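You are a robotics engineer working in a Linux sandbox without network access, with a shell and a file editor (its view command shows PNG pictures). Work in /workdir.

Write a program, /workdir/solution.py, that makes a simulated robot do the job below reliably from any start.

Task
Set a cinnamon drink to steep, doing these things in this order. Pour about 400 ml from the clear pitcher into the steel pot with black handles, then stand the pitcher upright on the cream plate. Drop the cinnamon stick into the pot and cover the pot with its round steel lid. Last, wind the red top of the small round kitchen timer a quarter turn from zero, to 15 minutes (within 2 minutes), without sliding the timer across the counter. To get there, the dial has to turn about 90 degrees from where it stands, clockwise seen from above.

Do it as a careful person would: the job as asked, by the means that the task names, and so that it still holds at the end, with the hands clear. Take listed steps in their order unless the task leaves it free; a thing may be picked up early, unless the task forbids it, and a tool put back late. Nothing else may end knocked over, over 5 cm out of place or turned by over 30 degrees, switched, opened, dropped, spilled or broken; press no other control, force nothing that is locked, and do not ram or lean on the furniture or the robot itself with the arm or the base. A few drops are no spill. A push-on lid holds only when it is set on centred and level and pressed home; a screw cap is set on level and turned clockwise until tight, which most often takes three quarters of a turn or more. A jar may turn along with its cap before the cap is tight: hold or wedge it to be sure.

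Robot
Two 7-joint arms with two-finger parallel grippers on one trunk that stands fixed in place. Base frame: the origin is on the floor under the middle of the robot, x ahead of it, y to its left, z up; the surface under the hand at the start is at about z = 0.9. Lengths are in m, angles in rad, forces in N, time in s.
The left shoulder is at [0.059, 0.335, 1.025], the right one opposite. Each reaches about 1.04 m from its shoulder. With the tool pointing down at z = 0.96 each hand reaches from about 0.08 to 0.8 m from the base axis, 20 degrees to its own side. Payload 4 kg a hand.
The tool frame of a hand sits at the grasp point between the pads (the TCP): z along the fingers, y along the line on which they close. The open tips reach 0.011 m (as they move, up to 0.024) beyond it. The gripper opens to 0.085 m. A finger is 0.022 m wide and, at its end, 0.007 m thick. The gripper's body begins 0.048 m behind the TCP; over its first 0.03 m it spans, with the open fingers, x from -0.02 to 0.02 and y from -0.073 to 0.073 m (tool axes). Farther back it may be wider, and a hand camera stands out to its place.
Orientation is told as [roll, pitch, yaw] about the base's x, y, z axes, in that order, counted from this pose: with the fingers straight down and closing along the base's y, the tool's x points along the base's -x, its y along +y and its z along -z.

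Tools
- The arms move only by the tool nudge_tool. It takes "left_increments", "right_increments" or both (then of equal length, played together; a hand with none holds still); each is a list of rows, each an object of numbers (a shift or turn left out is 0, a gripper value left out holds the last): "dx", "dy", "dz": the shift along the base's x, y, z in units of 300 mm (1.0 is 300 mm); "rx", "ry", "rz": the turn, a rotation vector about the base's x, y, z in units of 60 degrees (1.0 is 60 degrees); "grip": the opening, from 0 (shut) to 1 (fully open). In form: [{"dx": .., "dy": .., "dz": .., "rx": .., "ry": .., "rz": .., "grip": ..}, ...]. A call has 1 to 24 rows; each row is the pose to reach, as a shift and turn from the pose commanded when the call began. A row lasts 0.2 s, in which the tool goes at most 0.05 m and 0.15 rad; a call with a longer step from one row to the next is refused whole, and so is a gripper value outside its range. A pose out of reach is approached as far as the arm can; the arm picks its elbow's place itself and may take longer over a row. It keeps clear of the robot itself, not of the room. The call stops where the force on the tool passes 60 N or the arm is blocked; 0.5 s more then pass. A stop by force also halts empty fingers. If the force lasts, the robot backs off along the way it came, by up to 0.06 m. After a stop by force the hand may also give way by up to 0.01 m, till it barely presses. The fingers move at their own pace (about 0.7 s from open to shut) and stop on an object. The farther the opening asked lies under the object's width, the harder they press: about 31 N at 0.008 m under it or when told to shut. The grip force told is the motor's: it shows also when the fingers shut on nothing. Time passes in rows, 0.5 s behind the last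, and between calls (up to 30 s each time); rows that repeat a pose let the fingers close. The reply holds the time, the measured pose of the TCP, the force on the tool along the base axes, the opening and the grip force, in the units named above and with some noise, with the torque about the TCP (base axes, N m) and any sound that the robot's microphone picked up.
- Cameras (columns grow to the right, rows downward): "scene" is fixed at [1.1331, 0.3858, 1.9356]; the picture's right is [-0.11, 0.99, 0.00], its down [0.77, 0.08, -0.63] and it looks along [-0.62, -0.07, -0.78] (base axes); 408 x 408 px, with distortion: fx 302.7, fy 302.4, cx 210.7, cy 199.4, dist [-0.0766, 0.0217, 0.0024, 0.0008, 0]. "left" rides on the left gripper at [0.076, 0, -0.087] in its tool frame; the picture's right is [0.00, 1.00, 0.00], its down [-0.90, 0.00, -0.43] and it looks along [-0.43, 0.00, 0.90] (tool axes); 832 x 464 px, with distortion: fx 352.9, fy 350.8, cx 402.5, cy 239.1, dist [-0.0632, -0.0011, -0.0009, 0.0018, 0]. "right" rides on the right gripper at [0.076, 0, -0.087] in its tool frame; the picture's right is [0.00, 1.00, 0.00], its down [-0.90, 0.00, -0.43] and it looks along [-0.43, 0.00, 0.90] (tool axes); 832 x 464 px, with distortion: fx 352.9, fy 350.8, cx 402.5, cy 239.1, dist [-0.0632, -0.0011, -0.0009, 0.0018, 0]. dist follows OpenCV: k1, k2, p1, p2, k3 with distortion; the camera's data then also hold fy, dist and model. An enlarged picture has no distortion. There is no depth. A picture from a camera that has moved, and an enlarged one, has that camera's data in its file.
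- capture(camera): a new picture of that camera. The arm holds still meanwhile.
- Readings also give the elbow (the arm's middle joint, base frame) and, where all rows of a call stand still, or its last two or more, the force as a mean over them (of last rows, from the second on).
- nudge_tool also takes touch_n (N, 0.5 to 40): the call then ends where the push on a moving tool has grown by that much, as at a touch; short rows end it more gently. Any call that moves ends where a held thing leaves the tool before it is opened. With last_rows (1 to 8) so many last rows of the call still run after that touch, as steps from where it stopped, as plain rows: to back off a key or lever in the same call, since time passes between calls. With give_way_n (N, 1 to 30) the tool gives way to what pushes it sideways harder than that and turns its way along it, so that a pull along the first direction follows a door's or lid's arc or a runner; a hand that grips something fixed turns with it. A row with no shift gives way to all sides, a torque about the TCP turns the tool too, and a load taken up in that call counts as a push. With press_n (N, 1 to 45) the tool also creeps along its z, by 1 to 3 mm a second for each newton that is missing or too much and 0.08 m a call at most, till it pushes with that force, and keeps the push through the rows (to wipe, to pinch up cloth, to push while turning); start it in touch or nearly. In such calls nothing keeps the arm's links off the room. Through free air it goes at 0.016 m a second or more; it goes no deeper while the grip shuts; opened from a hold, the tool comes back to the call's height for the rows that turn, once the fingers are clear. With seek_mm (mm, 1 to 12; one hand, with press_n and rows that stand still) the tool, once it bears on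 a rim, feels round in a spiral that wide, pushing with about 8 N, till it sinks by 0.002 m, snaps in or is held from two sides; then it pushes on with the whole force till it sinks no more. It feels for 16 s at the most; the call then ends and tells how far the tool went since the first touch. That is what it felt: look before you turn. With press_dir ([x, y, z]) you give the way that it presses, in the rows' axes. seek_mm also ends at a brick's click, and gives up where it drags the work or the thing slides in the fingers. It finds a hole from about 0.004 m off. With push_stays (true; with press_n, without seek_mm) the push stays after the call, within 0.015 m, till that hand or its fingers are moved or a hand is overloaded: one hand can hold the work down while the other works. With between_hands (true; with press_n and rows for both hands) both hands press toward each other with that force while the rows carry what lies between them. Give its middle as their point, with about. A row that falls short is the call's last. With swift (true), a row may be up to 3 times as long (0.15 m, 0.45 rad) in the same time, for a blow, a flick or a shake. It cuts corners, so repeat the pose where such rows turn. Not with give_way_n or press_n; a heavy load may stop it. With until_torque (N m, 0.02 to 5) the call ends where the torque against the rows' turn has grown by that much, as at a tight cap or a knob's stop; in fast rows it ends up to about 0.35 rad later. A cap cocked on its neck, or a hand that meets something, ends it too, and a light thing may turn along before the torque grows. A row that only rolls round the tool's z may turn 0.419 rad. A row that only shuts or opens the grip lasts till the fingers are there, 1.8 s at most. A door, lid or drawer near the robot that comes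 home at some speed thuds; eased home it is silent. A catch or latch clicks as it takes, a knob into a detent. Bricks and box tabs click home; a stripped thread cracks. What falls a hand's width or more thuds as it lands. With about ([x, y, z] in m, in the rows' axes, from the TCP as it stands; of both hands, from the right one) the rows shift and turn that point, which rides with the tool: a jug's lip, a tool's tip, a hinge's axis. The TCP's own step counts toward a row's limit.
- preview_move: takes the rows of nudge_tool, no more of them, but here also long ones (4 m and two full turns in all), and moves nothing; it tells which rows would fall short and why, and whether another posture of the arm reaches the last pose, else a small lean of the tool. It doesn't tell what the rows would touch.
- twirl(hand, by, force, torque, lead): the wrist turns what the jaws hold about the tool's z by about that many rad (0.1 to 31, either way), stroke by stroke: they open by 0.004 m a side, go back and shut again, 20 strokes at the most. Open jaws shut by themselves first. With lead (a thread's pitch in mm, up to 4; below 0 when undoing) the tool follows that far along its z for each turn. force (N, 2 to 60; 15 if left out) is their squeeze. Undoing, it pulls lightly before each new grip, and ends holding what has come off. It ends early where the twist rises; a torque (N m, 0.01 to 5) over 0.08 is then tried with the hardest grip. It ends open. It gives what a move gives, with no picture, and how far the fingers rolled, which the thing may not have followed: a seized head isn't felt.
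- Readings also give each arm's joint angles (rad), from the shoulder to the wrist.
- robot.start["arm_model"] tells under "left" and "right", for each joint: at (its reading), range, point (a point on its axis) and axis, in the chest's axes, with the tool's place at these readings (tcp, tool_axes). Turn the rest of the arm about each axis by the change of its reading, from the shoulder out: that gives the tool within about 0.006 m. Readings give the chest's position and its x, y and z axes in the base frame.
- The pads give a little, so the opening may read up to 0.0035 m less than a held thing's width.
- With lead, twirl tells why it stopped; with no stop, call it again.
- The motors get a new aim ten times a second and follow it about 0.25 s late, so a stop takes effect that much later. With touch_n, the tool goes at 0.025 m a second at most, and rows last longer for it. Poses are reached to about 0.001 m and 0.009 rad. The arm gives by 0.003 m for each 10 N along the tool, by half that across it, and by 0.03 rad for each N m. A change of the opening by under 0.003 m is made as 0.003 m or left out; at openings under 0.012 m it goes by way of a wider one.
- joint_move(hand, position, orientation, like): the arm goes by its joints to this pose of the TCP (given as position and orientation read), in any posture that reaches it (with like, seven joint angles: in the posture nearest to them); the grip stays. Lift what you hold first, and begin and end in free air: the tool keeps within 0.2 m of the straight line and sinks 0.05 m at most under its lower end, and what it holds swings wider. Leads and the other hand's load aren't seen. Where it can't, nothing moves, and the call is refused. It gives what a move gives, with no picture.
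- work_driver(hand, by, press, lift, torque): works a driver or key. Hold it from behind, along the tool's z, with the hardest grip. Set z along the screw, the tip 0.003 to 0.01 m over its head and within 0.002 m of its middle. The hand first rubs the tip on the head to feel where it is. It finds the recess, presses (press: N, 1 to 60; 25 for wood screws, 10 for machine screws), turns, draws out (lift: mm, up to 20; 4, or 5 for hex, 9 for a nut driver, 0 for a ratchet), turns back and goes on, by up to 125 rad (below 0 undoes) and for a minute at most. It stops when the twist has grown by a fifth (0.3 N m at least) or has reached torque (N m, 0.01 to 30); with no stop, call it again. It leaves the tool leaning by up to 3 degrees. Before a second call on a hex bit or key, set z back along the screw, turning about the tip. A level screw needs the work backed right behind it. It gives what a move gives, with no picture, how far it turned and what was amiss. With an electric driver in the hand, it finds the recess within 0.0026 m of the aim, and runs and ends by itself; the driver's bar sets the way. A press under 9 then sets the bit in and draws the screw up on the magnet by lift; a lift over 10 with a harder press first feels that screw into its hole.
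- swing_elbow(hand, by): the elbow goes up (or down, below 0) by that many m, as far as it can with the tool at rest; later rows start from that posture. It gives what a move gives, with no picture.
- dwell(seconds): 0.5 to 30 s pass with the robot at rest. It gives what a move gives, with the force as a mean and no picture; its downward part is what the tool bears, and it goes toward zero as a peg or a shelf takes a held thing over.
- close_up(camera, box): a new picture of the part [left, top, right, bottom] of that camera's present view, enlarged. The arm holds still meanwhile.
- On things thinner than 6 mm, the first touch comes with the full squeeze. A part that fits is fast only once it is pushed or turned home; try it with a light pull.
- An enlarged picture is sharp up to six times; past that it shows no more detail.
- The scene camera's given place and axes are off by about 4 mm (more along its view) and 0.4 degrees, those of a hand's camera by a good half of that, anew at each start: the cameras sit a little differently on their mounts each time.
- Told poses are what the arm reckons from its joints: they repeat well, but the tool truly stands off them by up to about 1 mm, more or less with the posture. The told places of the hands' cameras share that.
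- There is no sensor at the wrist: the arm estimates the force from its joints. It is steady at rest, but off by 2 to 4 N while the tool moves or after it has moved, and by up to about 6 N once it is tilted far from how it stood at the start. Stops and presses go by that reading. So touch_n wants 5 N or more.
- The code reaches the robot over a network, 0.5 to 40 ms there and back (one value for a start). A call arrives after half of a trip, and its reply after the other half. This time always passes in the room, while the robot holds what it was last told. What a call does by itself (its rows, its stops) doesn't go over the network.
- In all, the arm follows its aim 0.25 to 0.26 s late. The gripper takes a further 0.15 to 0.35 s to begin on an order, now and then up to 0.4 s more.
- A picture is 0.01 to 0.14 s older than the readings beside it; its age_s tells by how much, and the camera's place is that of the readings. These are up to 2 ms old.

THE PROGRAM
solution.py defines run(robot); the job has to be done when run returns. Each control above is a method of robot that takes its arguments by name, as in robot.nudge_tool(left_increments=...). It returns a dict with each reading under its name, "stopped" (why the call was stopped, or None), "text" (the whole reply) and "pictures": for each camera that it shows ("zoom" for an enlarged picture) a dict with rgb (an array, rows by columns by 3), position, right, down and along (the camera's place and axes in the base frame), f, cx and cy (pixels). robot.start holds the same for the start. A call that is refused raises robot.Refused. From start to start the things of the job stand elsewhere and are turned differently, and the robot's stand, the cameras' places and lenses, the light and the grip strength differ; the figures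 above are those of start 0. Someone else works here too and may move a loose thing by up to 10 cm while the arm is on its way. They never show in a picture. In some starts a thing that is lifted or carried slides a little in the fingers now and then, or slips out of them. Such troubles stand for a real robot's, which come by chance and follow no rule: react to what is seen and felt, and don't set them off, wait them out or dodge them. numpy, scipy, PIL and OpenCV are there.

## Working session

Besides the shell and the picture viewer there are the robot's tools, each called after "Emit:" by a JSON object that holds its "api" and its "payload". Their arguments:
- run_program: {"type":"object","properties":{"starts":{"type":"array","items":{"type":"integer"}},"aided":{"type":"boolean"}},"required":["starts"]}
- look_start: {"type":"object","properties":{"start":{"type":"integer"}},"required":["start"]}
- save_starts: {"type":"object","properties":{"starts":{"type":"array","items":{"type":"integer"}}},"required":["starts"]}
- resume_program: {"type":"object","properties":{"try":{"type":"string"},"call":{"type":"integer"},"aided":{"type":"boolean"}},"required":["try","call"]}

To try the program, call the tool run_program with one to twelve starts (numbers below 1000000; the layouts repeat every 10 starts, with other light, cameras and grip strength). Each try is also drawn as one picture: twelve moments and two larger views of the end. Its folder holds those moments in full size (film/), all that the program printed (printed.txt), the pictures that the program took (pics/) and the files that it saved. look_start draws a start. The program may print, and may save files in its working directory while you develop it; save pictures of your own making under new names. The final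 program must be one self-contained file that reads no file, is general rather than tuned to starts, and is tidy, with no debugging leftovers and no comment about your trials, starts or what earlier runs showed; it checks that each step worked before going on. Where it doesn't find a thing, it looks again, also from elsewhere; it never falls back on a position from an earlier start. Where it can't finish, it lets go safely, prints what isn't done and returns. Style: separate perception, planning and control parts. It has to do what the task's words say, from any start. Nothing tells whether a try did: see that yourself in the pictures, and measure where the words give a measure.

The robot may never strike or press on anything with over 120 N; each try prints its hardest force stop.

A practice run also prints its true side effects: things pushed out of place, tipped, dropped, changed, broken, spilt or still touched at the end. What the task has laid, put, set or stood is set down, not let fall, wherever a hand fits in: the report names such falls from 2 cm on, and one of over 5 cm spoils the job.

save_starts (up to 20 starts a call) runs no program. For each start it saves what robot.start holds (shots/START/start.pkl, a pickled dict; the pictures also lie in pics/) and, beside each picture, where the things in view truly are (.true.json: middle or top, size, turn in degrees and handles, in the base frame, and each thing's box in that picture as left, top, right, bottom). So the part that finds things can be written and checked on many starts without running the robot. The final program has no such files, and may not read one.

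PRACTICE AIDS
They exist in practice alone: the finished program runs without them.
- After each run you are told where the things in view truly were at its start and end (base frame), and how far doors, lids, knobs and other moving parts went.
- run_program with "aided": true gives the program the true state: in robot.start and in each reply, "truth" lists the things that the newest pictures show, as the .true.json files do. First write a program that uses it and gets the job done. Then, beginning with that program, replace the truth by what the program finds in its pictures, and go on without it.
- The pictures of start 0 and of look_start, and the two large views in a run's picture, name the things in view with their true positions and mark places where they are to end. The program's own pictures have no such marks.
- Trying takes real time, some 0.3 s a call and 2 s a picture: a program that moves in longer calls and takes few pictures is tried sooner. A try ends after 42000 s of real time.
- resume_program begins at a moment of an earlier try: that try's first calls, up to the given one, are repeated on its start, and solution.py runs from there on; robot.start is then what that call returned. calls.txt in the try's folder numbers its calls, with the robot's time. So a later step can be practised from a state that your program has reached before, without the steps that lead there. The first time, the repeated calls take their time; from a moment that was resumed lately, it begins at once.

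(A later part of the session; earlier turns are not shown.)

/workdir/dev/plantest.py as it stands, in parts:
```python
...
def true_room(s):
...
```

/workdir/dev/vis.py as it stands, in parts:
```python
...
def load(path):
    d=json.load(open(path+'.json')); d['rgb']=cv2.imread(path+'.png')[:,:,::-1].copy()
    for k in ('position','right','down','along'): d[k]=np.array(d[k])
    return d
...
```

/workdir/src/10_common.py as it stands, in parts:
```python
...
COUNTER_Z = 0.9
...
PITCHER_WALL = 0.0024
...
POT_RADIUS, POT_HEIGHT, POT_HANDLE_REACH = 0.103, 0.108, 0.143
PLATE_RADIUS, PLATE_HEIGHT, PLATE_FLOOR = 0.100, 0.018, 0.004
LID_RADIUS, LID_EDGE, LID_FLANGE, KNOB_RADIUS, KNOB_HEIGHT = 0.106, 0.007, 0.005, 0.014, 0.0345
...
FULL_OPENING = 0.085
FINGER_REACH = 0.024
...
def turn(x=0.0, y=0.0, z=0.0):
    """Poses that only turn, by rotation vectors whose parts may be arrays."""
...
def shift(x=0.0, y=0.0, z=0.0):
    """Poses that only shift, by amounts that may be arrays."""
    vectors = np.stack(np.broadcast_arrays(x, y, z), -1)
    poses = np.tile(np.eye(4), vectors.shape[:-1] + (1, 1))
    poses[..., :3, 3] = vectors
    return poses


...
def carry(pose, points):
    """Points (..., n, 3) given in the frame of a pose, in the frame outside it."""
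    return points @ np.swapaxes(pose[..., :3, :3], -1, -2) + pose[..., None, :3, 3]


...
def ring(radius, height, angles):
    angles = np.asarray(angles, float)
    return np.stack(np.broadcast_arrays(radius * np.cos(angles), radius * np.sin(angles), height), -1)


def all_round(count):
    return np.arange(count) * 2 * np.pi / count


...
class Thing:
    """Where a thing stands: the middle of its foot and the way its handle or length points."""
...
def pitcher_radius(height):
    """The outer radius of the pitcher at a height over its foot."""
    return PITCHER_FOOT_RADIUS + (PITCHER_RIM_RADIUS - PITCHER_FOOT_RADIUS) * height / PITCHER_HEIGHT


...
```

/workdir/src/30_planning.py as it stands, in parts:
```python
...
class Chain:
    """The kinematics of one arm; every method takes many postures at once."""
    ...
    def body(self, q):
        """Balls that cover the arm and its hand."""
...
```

View /workdir/pics/t.png

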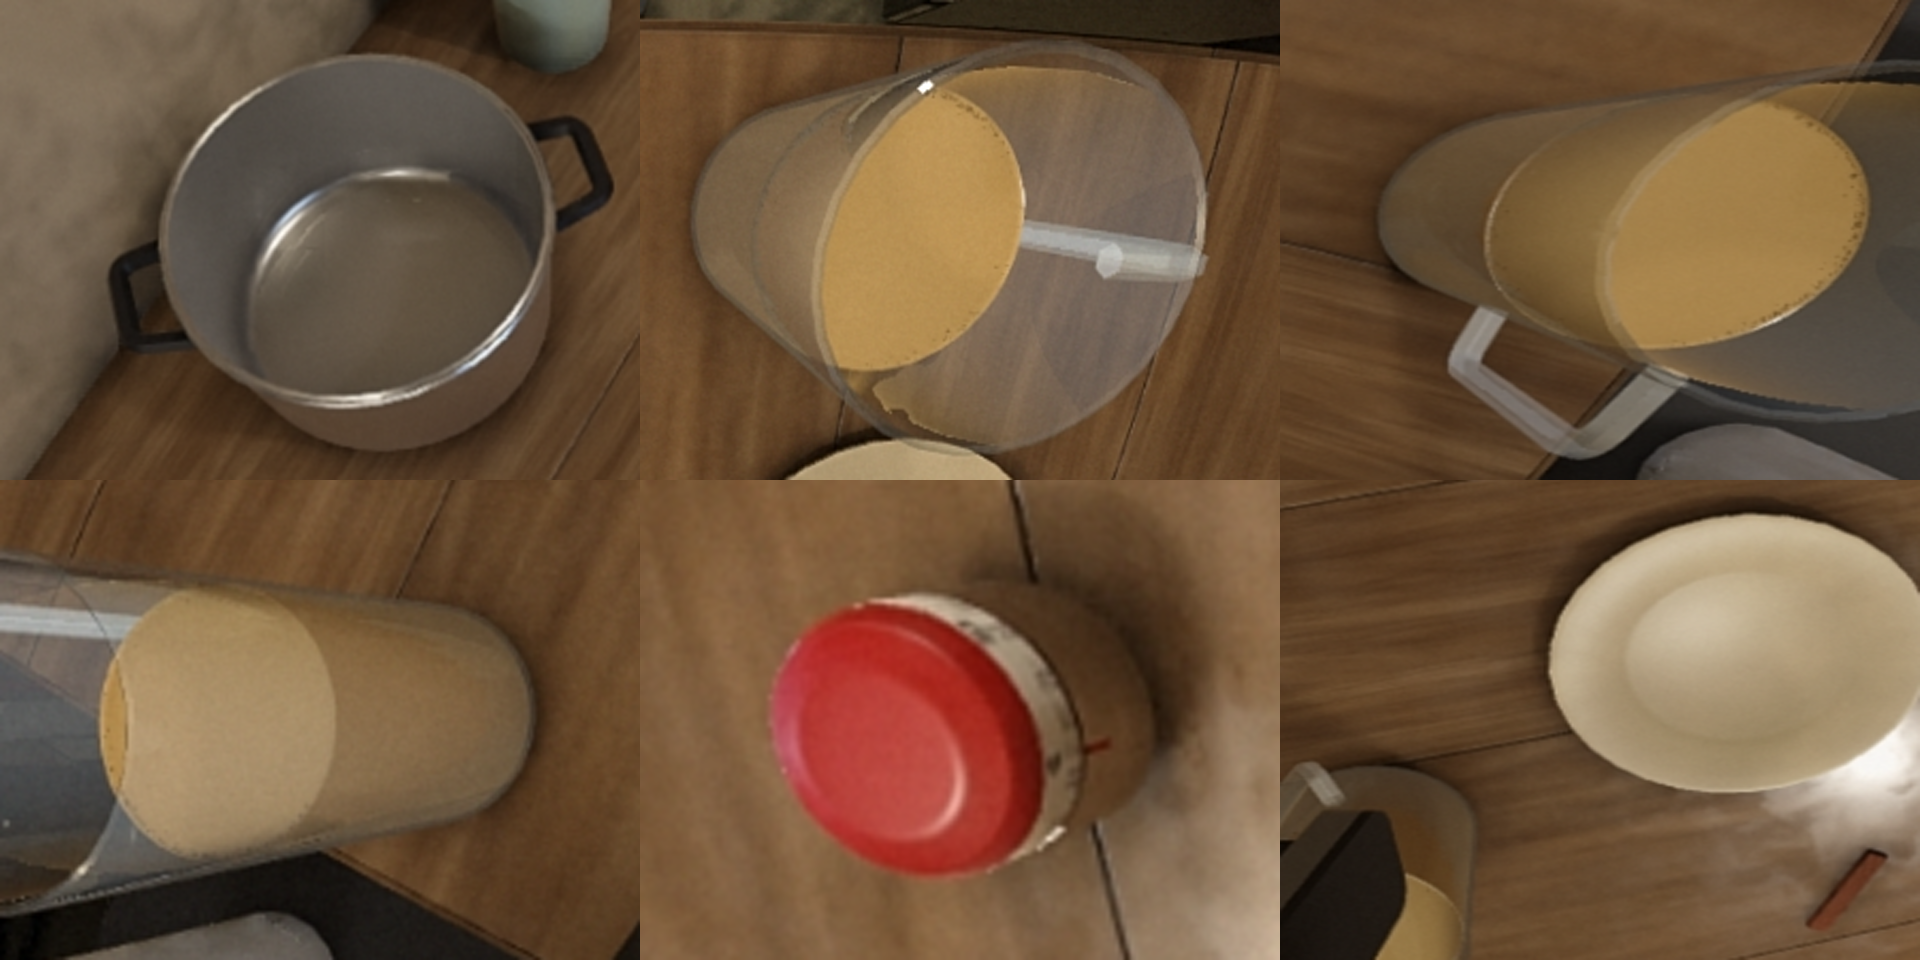

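```bash
cd /workdir; cat > src/20_perception.py <<'E'
# ======================================================================================
# Perception
# ======================================================================================

SEARCH_AREA = (0.08, 0.98, -0.52, 1.04)
CELL = 0.004


@dataclass
class Camera:
    """What is learnt about a camera: how it sits on its mount, and how it shows the wood."""
    slack: tuple
    mount: np.ndarray = field(default_factory=lambda: np.zeros(6))
    wood: np.ndarray = field(default_factory=lambda: np.ones(3))


def box_corners(xs, ys, zs):
    return np.array([(x, y, z) for x in xs for y in ys for z in zs])


class View:
    """A picture, with its camera's geometry and the parts that the robot hides."""

    def __init__(self, picture, camera):
        self.camera = camera
        self.rgb = cv2.GaussianBlur(np.asarray(picture["rgb"], np.float32), (0, 0), 0.7)
        self.size = np.array(self.rgb.shape[1::-1])
        self.told = shift(*picture["position"])
        axes = np.transpose([picture["right"], picture["down"], picture["along"]])
        self.told[:3, :3] = Rotation.from_matrix(axes).as_matrix()
        self.focal = np.array([picture["f"], picture.get("fy", picture["f"])])
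        self.centre = np.array([picture["cx"], picture["cy"]])
        self.distortion = picture.get("dist", np.zeros(5))
        self.blocked = np.full(self.rgb.shape[:2], 99, np.float32)

    @property
    def pose(self):
        return self.told @ shift(*self.camera.mount[:3]) @ turn(*self.camera.mount[3:])

    @property
    def eye(self):
        return self.pose[:3, 3]

    def project(self, points):
        """Pixels and depths of points; what is far outside the lens's field gets depth -1."""
        pose = self.pose
        x, y, depth = np.moveaxis((points - pose[:3, 3]) @ pose[:3, :3], -1, 0)
        x, y = x / depth.clip(1e-3), y / depth.clip(1e-3)
        spread = np.hypot(x, y)
        x, y = x / (spread / 1.9).clip(1), y / (spread / 1.9).clip(1)
        k1, k2, p1, p2, k3 = self.distortion
        r2 = x * x + y * y
        gain = 1 + r2 * (k1 + r2 * (k2 + r2 * k3))
        bent = np.stack([x * gain + 2 * p1 * x * y + p2 * (r2 + 2 * x * x),
                         y * gain + 2 * p2 * x * y + p1 * (r2 + 2 * y * y)], -1)
        return self.centre + self.focal * bent, np.where(spread < 1.9, depth, -1)

    def block(self, points):
        """Note that whatever lies behind the hull of these points is hidden."""
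        pixels, depths = self.project(points)
        if depths.max() > 0:
            mask = np.zeros(self.blocked.shape, np.uint8)
            cv2.fillConvexPoly(mask, cv2.convexHull(pixels.round().astype(np.int32)), 1)
            self.blocked[mask > 0] = self.blocked[mask > 0].clip(max=depths[depths > 0].mean())

    def block_balls(self, spheres):
        for *centre, radius in spheres:
            self.block(centre + ring(radius, 0, all_round(12)) @ self.told[:3, :3].T)

    def block_fingers(self, tool, opening):
        inner = opening / 2
        tip = FINGER_REACH - 0.013 * (opening / FULL_OPENING) ** 2
        for side in (-1, 1):
            for xs, ys, zs in (((-0.014, 0.014), (inner - 0.003, inner + 0.011), (tip - 0.04, tip + 0.002)),
                               ((-0.02, 0.021), (inner - 0.008, inner + 0.034), (tip - 0.062, tip - 0.036)),
                               ((-0.02, 0.022), (0, 0.075), (-0.075, -0.05))):
                self.block(carry(tool, box_corners(xs, side * np.array(ys), zs)))

    def at_pixels(self, pixels, depths):
        """Colours at a 2-d array of pixels, with the wood as (1, 1, 1), and which are in sight."""
        pixels = pixels.astype(np.float32)
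        colours = cv2.remap(self.rgb, pixels, None, cv2.INTER_LINEAR) / self.camera.wood
        front = cv2.remap(self.blocked, pixels, None, cv2.INTER_NEAREST)
        inside = ((pixels >= 1) & (pixels <= self.size - 2)).all(-1)
        return colours, inside & (depths > 0) & (depths < front)

    def at_points(self, points):
        return self.at_pixels(*self.project(points))

    def grain(self, point):
        """The size of a pixel at a point."""
        return np.linalg.norm(point - self.eye) / self.focal[0]


def grid(area, height, cell=CELL):
    x, y = np.meshgrid(np.arange(*area[:2], cell), np.arange(*area[2:], cell), indexing="ij")
    return np.stack([x, y, np.full_like(x, height)], -1)


def around(thing, reach):
    return thing.x - reach, thing.x + reach, thing.y - reach, thing.y + reach


def tint(colours):
    """Red over green, green over blue and brightness, as logarithms: all 0 for the wood."""
    red, green, blue = np.moveaxis(np.log(colours + 0.05), -1, 0)
    return np.stack([red - green, green - blue, green - np.log(1.05)], -1)


def likeness(colours, low, high):
    """From 1 for colours whose tint lies between the bounds down to 0 for those far outside."""
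    tints = tint(colours)
    outside = np.maximum(low - tints, tints - high).clip(0) / (0.04, 0.04, 0.15)
    return np.exp(-0.5 * (outside ** 2).sum(-1))


def learn_wood(camera, views):
    """Take the usual colour of the counter in a camera's pictures as its colour of wood."""
    samples = []
    for view in views:
        colours, seen = view.at_points(grid((0.3, 0.75, -0.3, 0.85), COUNTER_Z, 0.01))
        samples.append(colours[seen] * camera.wood)
    samples = np.vstack(samples)
    camera.wood = np.median(samples[samples[:, 0] > 1.15 * samples[:, 1] + 4], axis=0)


# --- Outlines -------------------------------------------------------------------------

@dataclass(frozen=True)
class Look:
    """How a thing shows from above: its outline, the mix of colours that is higher inside
    the outline than outside, the least step in that mix, and the bounds of its tint."""
    outline: np.ndarray
    mix: tuple
    step: float
    low: tuple
    high: tuple
    yaws: tuple = (0.0,)


ROUND = all_round(72)
BLUE, RED, AMBER = (0, 0, 1), (1, -1, 0), (0, 1, -0.4)
LOOKS = {
    "pot": Look(ring(POT_RADIUS, POT_HEIGHT - 0.001, ROUND), BLUE, 0.25, (-0.3, -0.42, -0.5), (-0.1, 0.1, 0.7)),
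    "plate": Look(ring(PLATE_RADIUS, PLATE_HEIGHT - 0.001, ROUND), BLUE, 0.4, (-0.23, -0.22, 0.4), (-0.15, -0.13, 1)),
    "lid": Look(ring(LID_RADIUS, LID_EDGE, ROUND), BLUE, 0.3, (-0.33, -0.48, -0.1), (-0.16, -0.27, 1.4)),
    "disc": Look(ring(0.059, 0.024, ROUND), BLUE, 0.4, (-0.28, -0.4, 0.2), (-0.12, -0.2, 1)),
    "timer": Look(np.vstack([ring(0.0295, 0.049, ROUND), ring(0.027, 0.058, ROUND), ring(0.022, 0.062, ROUND)]),
                  RED, 0.4, (0.55, -0.6, -1.6), (2.2, 0.3, 0.4)),
    "stick": Look(box_corners((-0.04, 0.04), (-0.007, 0.007), (0.001, 0.009)),
                  RED, 0.1, (0.17, -0.15, -0.8), (0.45, 0.15, 0.15), tuple(all_round(32)[:16])),
}


def drink_look(level):
    """The drink's surface in the upright pitcher."""
    outline = ring(pitcher_radius(level) - PITCHER_WALL, level, ROUND)
    return Look(outline, AMBER, 0.12, (-0.16, -0.06, 0.35), (-0.03, 0.25, 0.85))


def outline_samples(pixels, count):
    """Places evenly spread on the hull of pixels, as weights on them, and the outward normals."""
    first = cv2.convexHull(pixels.astype(np.float32), returnPoints=False)[:, 0]
    second = np.roll(first, -1)
    sides = pixels[second] - pixels[first]
    lengths = np.linalg.norm(sides, axis=1) + 1e-9
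    places = (np.arange(count) + 0.5) / count * lengths.sum()
    side = np.searchsorted(np.cumsum(lengths), places)
    rest = (np.cumsum(lengths)[side] - places) / lengths[side]
    weights = np.zeros((count, len(pixels)))
    weights[np.arange(count), first[side]] += rest
    weights[np.arange(count), second[side]] += 1 - rest
    normals = sides[side, ::-1] * (1, -1) / lengths[side, None]
    return weights, normals * np.sign(((weights @ pixels - pixels.mean(0)) * normals).sum(1, keepdims=True))


@dataclass
class Edges:
    """The edges that one view shows near one outline."""
    view: View
    part: int
    weights: np.ndarray
    normals: np.ndarray
    targets: np.ndarray
    strong: np.ndarray
    share: float

    def misses(self, outline):
        return ((self.view.project(self.weights @ outline)[0] - self.targets) * self.normals).sum(1)


def find_edges(view, part, outline, look, reach):
    """Look across an outline, up to `reach` to either side, for the step that it should make."""
    count = 64
    pixels, depths = view.project(outline)
    if (depths > 0).mean() < 0.5:
        return None
    weights, normals = outline_samples(pixels, count)
    pixels, depths = view.project(weights @ outline)
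    grain = view.grain(outline.mean(0))
    stride = max(0.5, 0.0002 / grain)
    steps = int(max(reach / grain, 2.5) / stride) + 3
    offsets = np.arange(-steps, steps + 1) * stride
    sideways = np.array([-1.5, 0, 1.5])[:, None, None, None] * 2 * stride * (normals[:, ::-1] * (1, -1))[:, None]
    lines = pixels[:, None] + offsets[:, None] * normals[:, None] + sideways
    colours, seen = view.at_pixels(lines.reshape(3 * count, -1, 2), np.tile(depths, 3)[:, None])
    profile = (colours @ look.mix).reshape(3, count, -1).mean(0)
    seen = seen.reshape(3, count, -1).all((0, 2))
    if seen.sum() < 6:
        return None
    drops = profile[:, :-4] + profile[:, 1:-3] - profile[:, 3:-1] - profile[:, 4:]
    offsets = offsets[2:-2]
    best = (np.sqrt(drops.clip(0)) * (1 - 0.4 * (offsets / offsets[-1]) ** 2))[:, 1:-1].argmax(1) + 1
    before, peak, after = (drops[np.arange(count), best + k] for k in (-1, 0, 1))
    between = 0.5 * (before - after) / np.minimum(before - 2 * peak + after, -1e-6)
    targets = pixels + (offsets[best] + between.clip(-1, 1) * stride)[:, None] * normals
    strong = (peak > 0.5 * look.step) & (peak >= before) & (peak >= after)
    return Edges(view, part, weights[seen], normals[seen], targets[seen], strong[seen], seen.mean())


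@dataclass
class Fit:
    """A model laid on pictures: its values, how much of its outline was in sight (1 for once
    all round) and the share of that which lies on edges."""
    values: np.ndarray
    sight: float
    support: float


def fit_outlines(views, model, looks, guess, slack, reaches=(0.01, 0.005, 0.003)):
    """Change the values of a model, which gives one outline for each look, till they lie on edges."""
    values, slack = np.array(guess, float), np.array(slack, float)
    found = []

    def residuals(scaled):
        outlines = model(guess + scaled * slack)
        misses = [edges.misses(outlines[edges.part])[edges.strong] for edges in found]
        return np.concatenate([*misses, scaled])

    for reach in reaches:
        found = [find_edges(view, part, outline, looks[part], reach)
                 for part, outline in enumerate(model(values)) for view in views]
        found = [edges for edges in found if edges]
        if not found:
            return Fit(values, 0.0, 0.0)
        scaled = least_squares(residuals, (values - guess) / slack, loss="cauchy", diff_step=None,
                               f_scale=max(0.7, 200 * reach), max_nfev=8).x
        values = guess + scaled * slack
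    outlines = model(values)
    hits = []
    for edges in found:
        allowed = max(1.2, 0.0015 / edges.view.grain(outlines[edges.part].mean(0)))
        hits.append(edges.strong & (np.abs(edges.misses(outlines[edges.part])) < allowed))
    return Fit(values, sum(edges.share for edges in found) / len(looks), np.concatenate(hits).mean())


def likely_places(views, look, area, foot, count=3):
    """The places on a level where edges and tint agree best with a look, with their scores."""
    points = grid(area, foot + look.outline[:, 2].mean())
    slopes, alike, sight = np.zeros((2, *points.shape[:2])), 0.0, 0.0
    for view in views:
        colours, seen = view.at_points(points)
        seen = cv2.erode(seen.astype(np.uint8), np.ones((3, 3)))
        slope = np.array(np.gradient(cv2.GaussianBlur(colours @ look.mix, (0, 0), 0.7)))
        slopes += seen * slope / np.hypot(np.hypot(*slope), 0.3 * look.step)
        alike, sight = alike + seen * likeness(colours, look.low, look.high), sight + seen
    half = int(np.linalg.norm(look.outline[:, :2], axis=1).max() / CELL) + 4

    def gather(image, kernel):
        return cv2.filter2D(image.astype(np.float32), -1, kernel.astype(np.float32),
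                            borderType=cv2.BORDER_CONSTANT)

    scores = []
    for yaw in look.yaws:
        corners = (carry(turn(z=yaw), look.outline)[:, 1::-1] / CELL + half + 0.5) * 4 - 0.5
        shape = np.zeros((8 * half + 4,) * 2, np.float32)
        cv2.fillConvexPoly(shape, cv2.convexHull(corners.round().astype(np.int32)), 1)
        shape = cv2.GaussianBlur(cv2.resize(shape, (2 * half + 1,) * 2, interpolation=cv2.INTER_AREA), (0, 0), 0.6)
        inward = np.gradient(shape)
        rim, core = np.hypot(*inward), shape > 0.8
        edge = sum(map(gather, slopes, inward)) / (gather(sight, rim) + 0.15 * rim.sum())
        scores.append(edge.clip(0) * gather(alike, core) / (gather(sight, core) + 0.15 * core.sum()))
    score, yaws = np.max(scores, 0), np.array(look.yaws)[np.argmax(scores, 0)]
    places = []
    for _ in range(count):
        best = np.unravel_index(score.argmax(), score.shape)
        places.append((score[best], Thing(*points[best][:2], foot, yaws[best])))
        score[np.linalg.norm(points - points[best], axis=-1) < 0.03] = 0
    return places


def refine(views, look, thing):
    """Fit a thing that stands level to the pictures; gives it with its fit."""
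    def model(values):
        return [carry(Thing(values[0], values[1], thing.z, values[2]).pose, look.outline)]

    yaw_slack = 0.3 if len(look.yaws) > 1 else 1e-6
    fit = fit_outlines(views, model, [look], np.array([thing.x, thing.y, thing.yaw]), (0.02, 0.02, yaw_slack))
    return Thing(fit.values[0], fit.values[1], thing.z, fit.values[2]), fit


E
cat > dev/ptest.py <<'E'
exec(open('/workdir/dev/plantest.py').read().split("if __name__")[0])
exec(open('/workdir/src/20_perception.py').read())
def load_survey(d):
    D=pickle.load(open(d+'/log.pkl','rb')); st=D['start']
    C={s:Chain(st,s) for s in('left','right')}
    cams=dict(left=Camera((0.002,0.005)),right=Camera((0.002,0.005)),scene=Camera((0.004,0.007)))
    def pose(s):
        P=shift(*st[s+'_position']); P[:3,:3]=Rotation.from_euler('xyz',st[s+'_orientation']).as_matrix()@np.diag([-1,1,-1]); return P
    log=[dict(cam=c,pic=p,L=(np.array(st['left_joint angles']),pose('left'),0.085),R=(np.array(st['right_joint angles']),pose('right'),0.085)) for c,p in st['pictures'].items() if c!='scene']+D['log']
    views=[]
    for e in log:
        v=View(e['pic'],cams[e['cam']]); v.name=e['cam']
        for s,k in(('left','L'),('right','R')):
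            q,P,o=e[k]
            if s==e['cam']: v.block_fingers(P,o)
            else:
                c,r=C[s].body(q[None]); v.block_balls(np.c_[c[0],r])
        views.append(v)
    for n,c in cams.items(): learn_wood(c,[v for v in views if v.name==n])
    return views,cams,true_room(int(d.split('start')[1])%10).things
def draw(v,outlines=(),mask=True):
    m=v.rgb[:,:,::-1].clip(0,255).astype(np.uint8).copy()
    if mask: m[v.blocked<90,0]=160
    for o in outlines:
        px,d=v.project(o)
        for p in px[d>0]: cv2.circle(m,(int(p[0]*16),int(p[1]*16)),8,(0,255,0),-1,cv2.LINE_AA,4)
    return m
def tile(ims,cols,out='/workdir/pics/t.png',w=640,h=357):
    T=[]
    for m in ims:
        s=min(w/m.shape[1],h/m.shape[0]); m=cv2.resize(m,None,fx=s,fy=s,interpolation=cv2.INTER_AREA); t=np.zeros((h,w,3),np.uint8); t[:m.shape[0],:m.shape[1]]=m[:h,:w]; T.append(t)
    while len(T)%cols: T.append(T[0]*0)
    cv2.imwrite(out,np.vstack([np.hstack(T[k:k+cols]) for k in range(0,len(T),cols)]))
E
cat > /tmp/t.py <<'E'
exec(open('/workdir/dev/ptest.py').read())
for d in sorted(glob.glob('runs/014*'))[:12]:
    views,cams,T=load_survey(d); print(d)
    if d.endswith('t8'): tile([draw(v) for v in views[:3]+views[6:9]],3)
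    for n,L in list(LOOKS.items())+[('pitcher',drink_look(0.125))]:
        t0=time.time(); pl=likely_places(views,L,SEARCH_AREA,0.9); t1=time.time()
        th,f=refine(views,L,pl[0][1])
        print('  %-7s'%n,np.array([p[0] for p in pl]),'err',(th.xy-T[n].xy)*1000 if n in T else th.xy,'sight %.1f sup %.2f'%(f.sight,f.support),'t %.2f %.2f'%(t1-t0,time.time()-t1))
E
python3 /tmp/t.py
```

```text
runs/014_start1
  pot     [0.566 0.24  0.234] err [-4.817 -3.921] sight 3.5 sup 0.43 t 0.18 0.05
  plate   [0.767 0.164 0.154] err [-1.063  0.477] sight 8.6 sup 0.55 t 0.17 0.08
  lid     [0.726 0.208 0.198] err [-1.217 -0.43 ] sight 7.4 sup 0.41 t 0.18 0.08
  disc    [0.853 0.342 0.295] err [0.766 0.331] sight 7.1 sup 0.47 t 0.18 0.08
  timer   [0.677 0.054 0.05 ] err [-1.203  0.038] sight 8.5 sup 0.34 t 0.17 0.07
  stick   [0.656 0.275 0.252] err [-0.266  1.123] sight 8.0 sup 0.36 t 0.41 0.07
  pitcher [0.491 0.231 0.159] err [0.276 1.421] sight 4.7 sup 0.24 t 0.17 0.05
runs/014_start10
  pot     [0.531 0.276 0.257] err [ 0.177 -3.646] sight 3.9 sup 0.36 t 0.16 0.05
  plate   [0.729 0.157 0.124] err [0.585 1.85 ] sight 8.4 sup 0.40 t 0.16 0.08
  lid     [0.751 0.255 0.231] err [-0.674  0.254] sight 8.1 sup 0.50 t 0.17 0.07
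  disc    [0.847 0.349 0.322] err [0.816 0.502] sight 5.5 sup 0.55 t 0.17 0.05
  timer   [0.56  0.064 0.048] err [-1.05   0.681] sight 5.6 sup 0.30 t 0.16 0.05
  stick   [0.741 0.325 0.263] err [0.094 2.014] sight 8.2 sup 0.48 t 0.37 0.07
  pitcher [0.593 0.209 0.191] err [-1.016 -2.01 ] sight 6.6 sup 0.25 t 0.16 0.07
runs/014_start12
  pot     [0.398 0.224 0.218] err [-1.179 -1.597] sight 4.0 sup 0.33 t 0.16 0.05
  plate   [0.759 0.117 0.111] err [-0.774  0.869] sight 8.2 sup 0.55 t 0.16 0.07
  lid     [0.737 0.228 0.194] err [-0.077  0.303] sight 6.0 sup 0.50 t 0.16 0.06
  disc    [0.774 0.275 0.266] err [0.767 0.317] sight 7.0 sup 0.48 t 0.16 0.06
  timer   [0.564 0.078 0.042] err [0.712 2.28 ] sight 4.6 sup 0.45 t 0.15 0.05
  stick   [0.591 0.241 0.233] err [-0.019  1.208] sight 6.9 sup 0.42 t 0.37 0.07
  pitcher [0.501 0.145 0.133] err [ 2.395 -1.295] sight 8.5 sup 0.21 t 0.17 0.09
runs/014_start16
  pot     [0.522 0.229 0.219] err [-1.922 -2.438] sight 6.3 sup 0.41 t 0.16 0.08
  plate   [0.794 0.162 0.162] err [-0.585  1.18 ] sight 8.9 sup 0.54 t 0.18 0.08
  lid     [0.724 0.198 0.154] err [-1.3    0.634] sight 6.5 sup 0.47 t 0.17 0.07
  disc    [0.841 0.3   0.272] err [0.82  0.288] sight 6.6 sup 0.46 t 0.17 0.07
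  timer   [0.674 0.071 0.039] err [-0.447 -1.651] sight 5.8 sup 0.49 t 0.16 0.06
  stick   [0.608 0.338 0.177] err [-1.763 -0.879] sight 6.9 sup 0.43 t 0.38 0.07
  pitcher [0.607 0.182 0.164] err [ 0.201 -0.504] sight 8.1 sup 0.29 t 0.17 0.07
runs/014_start17
  pot     [0.308 0.295 0.263] err [-5.315 -3.266] sight 3.7 sup 0.25 t 0.16 0.04
  plate   [0.686 0.093 0.091] err [-0.34  -0.524] sight 7.5 sup 0.27 t 0.16 0.09
  lid     [0.709 0.188 0.169] err [-1.706 -2.63 ] sight 7.7 sup 0.30 t 0.17 0.07
  disc    [0.774 0.278 0.257] err [0.821 0.466] sight 5.7 sup 0.40 t 0.16 0.05
  timer   [0.576 0.069 0.055] err [-1.589 -2.309] sight 6.8 sup 0.25 t 0.16 0.07
  stick   [0.602 0.263 0.253] err [-2.627  0.378] sight 8.5 sup 0.35 t 0.38 0.07
  pitcher [0.476 0.154 0.141] err [2.992 2.951] sight 5.4 sup 0.22 t 0.17 0.06
runs/014_start18
  pot     [0.388 0.346 0.279] err [ -8.456 -12.496] sight 3.5 sup 0.22 t 0.18 0.05
  plate   [0.683 0.196 0.142] err [-2.068 -1.729] sight 7.7 sup 0.34 t 0.17 0.09
  lid     [0.738 0.283 0.267] err [-0.316 -0.595] sight 6.8 sup 0.42 t 0.17 0.07
  disc    [0.787 0.295 0.285] err [0.788 0.382] sight 6.7 sup 0.29 t 0.18 0.07
  timer   [0.596 0.039 0.034] err [ 0.108 -1.537] sight 5.7 sup 0.41 t 0.17 0.05
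  stick   [0.744 0.285 0.281] err [-1.894 -1.087] sight 8.7 sup 0.40 t 0.39 0.06
  pitcher [0.426 0.131 0.106] err [3.031 0.737] sight 6.5 sup 0.17 t 0.17 0.08
runs/014_start2
  pot     [0.501 0.21  0.208] err [-1.454 -4.193] sight 4.1 sup 0.31 t 0.17 0.06
  plate   [0.72  0.113 0.11 ] err [-0.777  0.062] sight 8.2 sup 0.41 t 0.17 0.08
  lid     [0.739 0.22  0.188] err [ 1.695 -1.727] sight 5.9 sup 0.34 t 0.17 0.06
  disc    [0.845 0.3   0.298] err [0.767 0.313] sight 6.7 sup 0.44 t 0.18 0.05
  timer   [0.512 0.061 0.044] err [-2.211 -1.279] sight 4.5 sup 0.28 t 0.16 0.04
  stick   [0.618 0.305 0.239] err [0.712 0.559] sight 6.7 sup 0.43 t 0.40 0.06
  pitcher [0.435 0.114 0.108] err [3.615 0.959] sight 8.6 sup 0.23 t 0.17 0.08
runs/014_start4
  pot     [0.403 0.365 0.253] err [-2.508 -3.606] sight 3.4 sup 0.43 t 0.17 0.05
  plate   [0.764 0.068 0.064] err [ 1.348 -0.069] sight 7.8 sup 0.39 t 0.17 0.08
  lid     [0.709 0.197 0.194] err [-0.067  1.024] sight 8.7 sup 0.44 t 0.17 0.07
  disc    [0.79  0.315 0.307] err [0.866 0.541] sight 4.6 sup 0.32 t 0.17 0.06
  timer   [0.678 0.051 0.048] err [-0.617  1.312] sight 8.5 sup 0.31 t 0.16 0.07
  stick   [0.628 0.236 0.212] err [-0.052  1.451] sight 7.4 sup 0.32 t 0.38 0.07
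  pitcher [0.51  0.155 0.146] err [ 1.487 -4.278] sight 6.2 sup 0.39 t 0.17 0.06
runs/014_start5
  pot     [0.499 0.219 0.216] err [-2.318 -1.019] sight 4.0 sup 0.32 t 0.16 0.06
  plate   [0.644 0.17  0.152] err [-0.318 -0.658] sight 7.4 sup 0.39 t 0.16 0.07
  lid     [0.618 0.207 0.181] err [ 0.062 -1.784] sight 6.5 sup 0.23 t 0.17 0.07
  disc    [0.824 0.375 0.36 ] err [0.869 0.433] sight 5.9 sup 0.52 t 0.17 0.06
  timer   [0.428 0.026 0.023] err [-2.479 -0.617] sight 6.7 sup 0.18 t 0.16 0.07
  stick   [0.541 0.296 0.199] err [-2.343 -0.386] sight 8.8 sup 0.23 t 0.37 0.07
  pitcher [0.657 0.153 0.145] err [0.127 0.689] sight 6.9 sup 0.29 t 0.16 0.07
runs/014_start6
  pot     [0.42  0.247 0.213] err [ 3.414 -0.394] sight 6.5 sup 0.32 t 0.17 0.08
  plate   [0.657 0.172 0.166] err [ 0.164 -0.586] sight 8.8 sup 0.35 t 0.16 0.08
  lid     [0.668 0.199 0.156] err [ 0.786 -3.429] sight 6.6 sup 0.30 t 0.17 0.07
  disc    [0.76  0.31  0.277] err [0.821 0.288] sight 6.5 sup 0.46 t 0.17 0.05
  timer   [0.588 0.07  0.047] err [-0.696 -2.776] sight 4.9 sup 0.29 t 0.16 0.05
  stick   [0.398 0.201 0.12 ] err [-0.756 -1.455] sight 6.7 sup 0.26 t 0.36 0.06
  pitcher [0.519 0.166 0.135] err [0.439 0.809] sight 8.3 sup 0.25 t 0.16 0.07
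runs/014_start8
  pot     [0.465 0.265 0.228] err [-1.967 -0.783] sight 3.1 sup 0.36 t 0.16 0.04
  plate   [0.738 0.14  0.127] err [2.892 3.06 ] sight 8.4 sup 0.46 t 0.16 0.08
  lid     [0.742 0.311 0.303] err [1.909 3.338] sight 6.7 sup 0.43 t 0.16 0.07
  disc    [0.819 0.341 0.34 ] err [0.783 0.382] sight 6.5 sup 0.26 t 0.16 0.06
  timer   [0.597 0.047 0.044] err [0.374 4.107] sight 5.6 sup 0.30 t 0.15 0.06
  stick   [0.725 0.302 0.268] err [1.977 3.874] sight 8.5 sup 0.44 t 0.37 0.06
  pitcher [0.421 0.144 0.11 ] err [5.417 2.684] sight 7.5 sup 0.26 t 0.16 0.08
runs/014_start9
  pot     [0.312 0.312 0.239] err [-173.407  143.796] sight 2.9 sup 0.08 t 0.16 0.04
  plate   [0.634 0.084 0.081] err [ 3.734 -2.192] sight 7.6 sup 0.35 t 0.17 0.08
  lid     [0.645 0.122 0.114] err [1.225 0.295] sight 7.9 sup 0.24 t 0.17 0.08
  disc    [0.708 0.292 0.283] err [0.819 0.541] sight 4.6 sup 0.35 t 0.17 0.07
  timer   [0.51  0.04  0.036] err [3.189 0.737] sight 8.0 sup 0.14 t 0.16 0.07
  stick   [0.525 0.214 0.181] err [0.89  0.605] sight 9.8 sup 0.21 t 0.38 0.07
  pitcher [0.462 0.201 0.118] err [ 2.717 -1.959] sight 5.8 sup 0.20 t 0.17 0.07
```

View /workdir/pics/t.png

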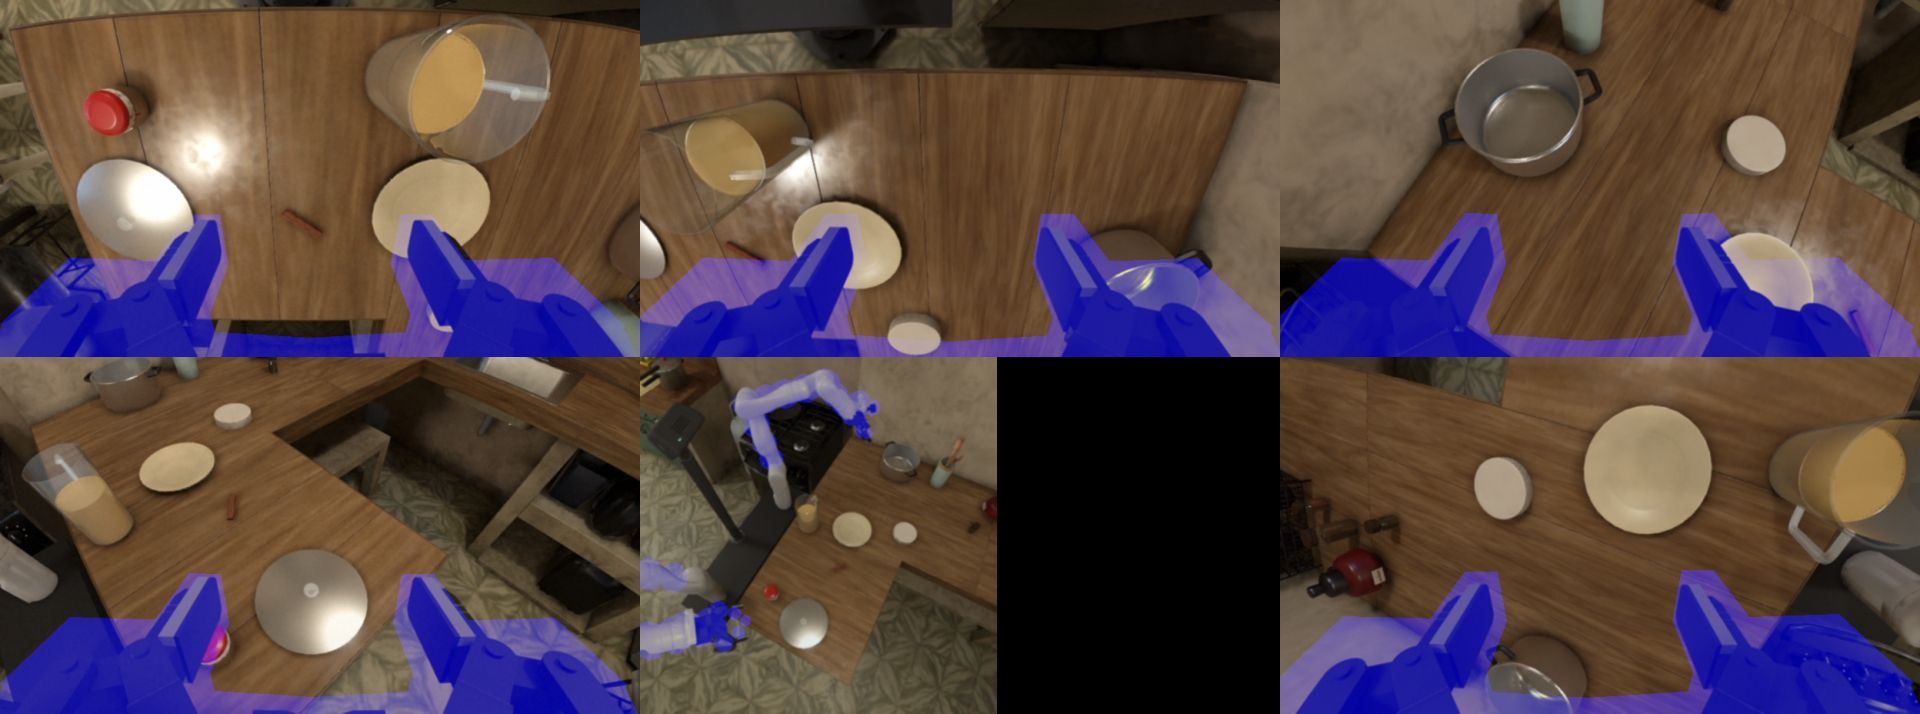

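```bash
cd /workdir; python3 - <<'E'
s=open('src/20_perception.py').read()
s=s.replace("""    mount: np.ndarray = field(default_factory=lambda: np.zeros(6))
    wood: np.ndarray = field(default_factory=lambda: np.ones(3))
""","""    offsets: np.ndarray = field(default_factory=lambda: np.zeros(6))
    mount: np.ndarray = field(default_factory=lambda: np.eye(4))
    wood: np.ndarray = field(default_factory=lambda: np.ones(3))

    def seat(self, offsets):
        \"\"\"Set the mount from three shifts and three turns, in units of their slack.\"\"\"
        self.offsets = offsets
        self.mount = shift(*offsets[:3] * self.slack[0]) @ turn(*offsets[3:] * self.slack[1])
""")
s=s.replace("return self.told @ shift(*self.camera.mount[:3]) @ turn(*self.camera.mount[3:])","return self.told @ self.camera.mount")
a=s.index("def fit_outlines"); b=s.index("def likely_places")
s=s[:a]+'''def fit_outlines(views, model, looks, guess, slack, cameras=(), reaches=(0.01, 0.005, 0.003)):
    """Change the values of a model, which gives one outline for each look, till these lie on
    edges. The mounts of the given cameras are adjusted along with them."""
    guess, slack = np.array(guess, float), np.array(slack, float)
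    unknowns = np.concatenate([np.zeros(len(guess)), *(camera.offsets for camera in cameras)])

    def outlines_for(unknowns):
        for camera, offsets in zip(cameras, unknowns[len(guess):].reshape(-1, 6)):
            camera.seat(offsets)
        return model(guess + unknowns[:len(guess)] * slack)

    def residuals(unknowns, found):
        outlines = outlines_for(unknowns)
        return np.concatenate([*(edges.misses(outlines)[edges.strong] for edges in found), 2 * unknowns])

    for reach in reaches:
        found = [find_edges(view, part, outline, looks[part], reach)
                 for part, outline in enumerate(outlines_for(unknowns)) for view in views]
        found = [edges for edges in found if edges]
        if not found:
            return Fit(guess, 0.0, 0.0)
        unknowns = least_squares(residuals, unknowns, args=(found,), loss="cauchy",
                                 f_scale=max(0.7, 200 * reach), max_nfev=8).x
    outlines = outlines_for(unknowns)
    hits = np.concatenate([edges.hits(outlines) for edges in found])
    sight = sum(edges.share for edges in found) / len(looks)
    return Fit(guess + unknowns[:len(guess)] * slack, sight, hits.mean())


'''+s[b:]
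s=s.replace('''    def misses(self, outline):
        return ((self.view.project(self.weights @ outline)[0] - self.targets) * self.normals).sum(1)
''','''    def misses(self, outlines):
        pixels = self.view.project(self.weights @ outlines[self.part])[0]
        return ((pixels - self.targets) * self.normals).sum(1)

    def hits(self, outlines):
        allowed = max(1.2, 0.0015 / self.view.grain(outlines[self.part].mean(0)))
        return self.strong & (np.abs(self.misses(outlines)) < allowed)
''')
s=s.replace("((-0.02, 0.021), (inner - 0.008, inner + 0.034), (tip - 0.062, tip - 0.036)),","((-0.02, 0.018), (inner - 0.006, inner + 0.025), (tip - 0.062, tip - 0.04)),")
s+='''def calibrate(views, cameras, things):
    """Adjust the cameras' mounts so that all pictures agree on where these things stand."""
    def model(values):
        return [carry(Thing(x, y, thing.z, thing.yaw).pose, LOOKS[name].outline)
                for (name, thing), (x, y) in zip(things.items(), values.reshape(-1, 2))]

    guess = np.concatenate([thing.xy for thing in things.values()])
    return fit_outlines(views, model, [LOOKS[name] for name in things], guess, np.full(len(guess), 0.02),
                        cameras, (0.014, 0.006, 0.003))


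'''
open('src/20_perception.py','w').write(s)
E
cat > /tmp/t.py <<'E'
exec(open('/workdir/dev/ptest.py').read())
out=[]
for d in sorted(glob.glob('runs/014*'))[:12]:
    views,cams,T=load_survey(d); print(d)
    th={n:refine(views,LOOKS[n],likely_places(views,LOOKS[n],SEARCH_AREA,0.9)[0][1])[0] for n in('plate','lid','disc','timer','stick')}
    t0=time.time(); f=calibrate(views,list(cams.values()),th); print('  calib %.1fs sup %.2f'%(time.time()-t0,f.support),*[c.offsets.round(1) for c in cams.values()])
    for n,L in list(LOOKS.items())+[('pitcher',drink_look(0.125))]:
        pl=likely_places(views,L,SEARCH_AREA,0.9)
        t,f=refine(views,L,pl[0][1])
        def model(v):
            o=L.outline.copy(); r=np.linalg.norm(o[:,:2],axis=1,keepdims=True); o[:,:2]*=(r+v[2])/r
            return [carry(Thing(v[0],v[1],0.9+v[3],t.yaw).pose,o)]
        g=fit_outlines(views,model,[L],[t.x,t.y,0,0],[.02,.02,.01,.02],reaches=(.01,.005,.003,.003))
        out.append((n,g.values[2:]*1000,g.support))
        print('  %-7s'%n,np.array([p[0] for p in pl]).round(2),'err',((t.xy-T[n].xy)*1000).round(1) if n in T else t.xy,'sight %.1f sup %.2f'%(f.sight,f.support),(g.values[2:]*1000).round(1),g.support.round(2)) if n in('pot','pitcher','lid') else 0
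for n in list(LOOKS)+['pitcher']:
    v=np.array([np.r_[o[1],o[2]] for o in out if o[0]==n]); print(n,np.median(v,0),v.std(0))
E
python3 /tmp/t.py
```

```text
runs/014_start1
  calib 1.2s sup 0.78 [ 1.2  0.5 -1.3 -0.3 -0.5 -0.1] [ 0.5 -1.5  0.9 -0.5 -0.  -0.3] [ 0.2  0.   0.9 -0.6  0.4 -0.5]
  pot     [0.6  0.23 0.23] err [-3.6 -3.1] sight 3.5 sup 0.46 [ 2.5 -1. ] 0.72
  lid     [0.76 0.22 0.2 ] err [-0.1 -0.3] sight 7.4 sup 0.80 [-0.  -0.4] 0.8
  pitcher [0.53 0.2  0.17] err [0.1 0. ] sight 4.9 sup 0.35 [-0.2 -5.7] 0.66
runs/014_start10
  calib 1.5s sup 0.70 [-0.9  0.2 -1.1  0.   0.1 -1.8] [ 0.6 -0.4  2.1  0.  -0.5 -0.9] [ 0.1 -2.7  0.6 -2.6 -0.  -0.7]
  pot     [0.5  0.25 0.24] err [-3.3 -2.4] sight 4.1 sup 0.42 [ 2.6 -0.4] 0.68
  lid     [0.83 0.27 0.24] err [0.  1.3] sight 8.3 sup 0.73 [ 0.2 -1.6] 0.82
  pitcher [0.58 0.19 0.19] err [ 2.2 -4.4] sight 6.7 sup 0.23 [-0.2 -5.7] 0.58
runs/014_start12
  calib 1.1s sup 0.77 [ 0.3  0.  -1.9 -0.2 -0.7 -0.3] [ 0.6  1.1 -0.9  0.5 -0.6 -0.8] [ 0.1 -0.  -1.2  0.5  0.9  0.1]
  pot     [0.53 0.27 0.24] err [-1.9 -1.9] sight 4.2 sup 0.49 [ 2.1 -1. ] 0.64
  lid     [0.83 0.24 0.2 ] err [0.2 0.5] sight 6.5 sup 0.80 [ 0.4 -1.2] 0.84
  pitcher [0.61 0.15 0.14] err [ 1.7 -0.2] sight 8.6 sup 0.25 [-0.1 -5.7] 0.67
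runs/014_start16
  calib 1.0s sup 0.80 [ 0.6  1.2  1.2  0.1 -0.5  1. ] [ 0.3  0.   0.5  0.5  0.6 -0.9] [ 0.2 -0.1 -0.9  0.5  0.1  0. ]
  pot     [0.57 0.24 0.23] err [-1.1 -0.8] sight 6.6 sup 0.33 [ 2.5 -0.9] 0.74
  lid     [0.78 0.19 0.15] err [-0.2  0.8] sight 6.5 sup 0.90 [-0.1 -0.3] 0.88
  pitcher [0.61 0.19 0.17] err [0.7 0.8] sight 8.1 sup 0.26 [-1.  -5.6] 0.61
runs/014_start17
  calib 1.1s sup 0.79 [-0.1  0.1  2.4 -0.9  1.  -0.8] [-0.3 -1.2  1.3  0.2  0.   1.1] [ 0.1  0.   0.5 -0.3 -1.1 -0. ]
  pot     [0.51 0.31 0.24] err [-0.4 -0.5] sight 3.8 sup 0.40 [ 2.8 -0.7] 0.74
  lid     [0.81 0.19 0.17] err [-0.6 -0.5] sight 7.7 sup 0.86 [0. 0.] 0.88
  pitcher [0.52 0.13 0.12] err [4.8 1.6] sight 5.4 sup 0.35 [-0.1 -5.7] 0.74
runs/014_start18
  calib 1.2s sup 0.77 [1.4 1.1 1.4 0.3 0.1 0.2] [ 0.4  0.  -0.5  0.5  0.4  0.7] [ 0.  -0.1  0.   0.3  1.  -0.2]
  pot     [0.49 0.33 0.26] err [-3.5 -4. ] sight 3.7 sup 0.45 [ 2.8 -1.4] 0.75
  lid     [0.8  0.31 0.29] err [ 0.3 -0.1] sight 6.8 sup 0.85 [ 0.1 -0.2] 0.86
  pitcher [0.45 0.12 0.11] err [ 4.2 -0.1] sight 6.5 sup 0.26 [-0.  -5.8] 0.67
runs/014_start2
  calib 1.0s sup 0.79 [ 0.8 -0.1 -1.5 -0.4 -0.1 -0.4] [-0.8  0.5  1.7 -0.4 -0.1 -0.3] [ 0.4  0.1 -0.3 -0.6  0.5 -0.3]
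  pot     [0.53 0.21 0.21] err [ 0.5 -3.5] sight 4.3 sup 0.31 [ 2.8 -1.3] 0.61
  lid     [0.85 0.2  0.19] err [-0.7 -0.4] sight 6.3 sup 0.88 [ 0.  -0.2] 0.89
  pitcher [0.44 0.11 0.1 ] err [2.2 0.4] sight 8.6 sup 0.20 [-0.3 -5.5] 0.65
runs/014_start4
  calib 1.1s sup 0.73 [-0.3 -0.1 -1.2 -0.8 -0.5 -0.9] [-0.4 -0.3  1.2  0.1  0.5 -0.4] [ 0.   0.  -1.9 -0.7 -0.1  0.5]
  pot     [0.4  0.35 0.25] err [-2.4 -4.1] sight 3.6 sup 0.46 [ 2.8 -1. ] 0.7
  lid     [0.78 0.21 0.18] err [0.3 0.9] sight 8.8 sup 0.83 [-0.2 -0.2] 0.86
  pitcher [0.48 0.16 0.14] err [ 0.6 -0. ] sight 6.2 sup 0.18 [-0.2 -5.6] 0.66
runs/014_start5
  calib 1.2s sup 0.72 [-0.6 -0.3  1.4  0.  -0.2  0. ] [-1.3  2.   1.6 -0.8  0.2  0.8] [ 0.2  0.8 -0.2 -0.3  0.  -0.9]
  pot     [0.53 0.24 0.23] err [-2.  -3.9] sight 4.0 sup 0.49 [ 2.9 -0.4] 0.72
  lid     [0.81 0.2  0.18] err [-1.2  1. ] sight 6.8 sup 0.80 [-0.  -0.1] 0.83
  pitcher [0.65 0.16 0.14] err [ 0.6 -3.5] sight 7.0 sup 0.29 [-0.7 -5.6] 0.72
runs/014_start6
  calib 1.2s sup 0.78 [-0.3  0.7  1.4 -0.3  0.4 -0.9] [-1.3 -0.5  3.1  0.9  0.6 -0.7] [ 0.1 -0.1  0.6  0.8  0.8 -0.7]
  pot     [0.56 0.24 0.2 ] err [-0.3 -4.3] sight 6.8 sup 0.42 [ 2.7 -1. ] 0.76
  lid     [0.8  0.19 0.17] err [ 0.5 -0.3] sight 6.9 sup 0.89 [-0.  -0.1] 0.9
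  pitcher [0.57 0.17 0.13] err [ 1.1 -0.7] sight 8.2 sup 0.31 [-1.  -5.6] 0.68
runs/014_start8
  calib 1.1s sup 0.79 [ 1.5 -0.4 -1.2 -0.4  0.3 -0.2] [-1.3  1.7  1.3  0.1  0.5  0.2] [ 0.1 -0.1  0.8  0.3  0.2 -0.5]
  pot     [0.55 0.26 0.26] err [-2.6 -3.4] sight 3.4 sup 0.50 [2.5 0.1] 0.74
  lid     [0.79 0.29 0.29] err [-0.1  1.6] sight 6.8 sup 0.87 [-0.1 -0.2] 0.87
  pitcher [0.43 0.14 0.12] err [4.5 1.8] sight 7.5 sup 0.26 [-0.2 -5.7] 0.57
runs/014_start9
  calib 1.4s sup 0.70 [ 1.   1.2 -1.5 -0.9  0.8 -1.5] [ 0.8  0.9 -2.  -0.2  0.8 -1.2] [ 0.4 -0.3  0.1  0.9 -0.5 -0.1]
  pot     [0.43 0.34 0.24] err [-3.6 -4.5] sight 3.5 sup 0.39 [ 2.5 -1.7] 0.63
  lid     [0.84 0.14 0.12] err [-0.6  0.3] sight 8.3 sup 0.86 [ 0.  -0.2] 0.87
  pitcher [0.55 0.19 0.13] err [ 1.8 -3.9] sight 6.0 sup 0.24 [-0.5 -6.1] 0.6
pot [ 2.636 -0.993  0.721] [0.211 0.46  0.05 ]
plate [0.245 0.219 0.872] [0.176 0.365 0.025]
lid [-0.    -0.196  0.867] [0.145 0.482 0.027]
disc [-0.    -0.492  0.903] [0.115 0.376 0.031]
timer [0.692 0.388 0.736] [0.107 0.363 0.044]
stick [-0.202  0.01   0.699] [0.315 0.365 0.059]
pitcher [-0.22  -5.661  0.661] [0.328 0.141 0.05 ]
```

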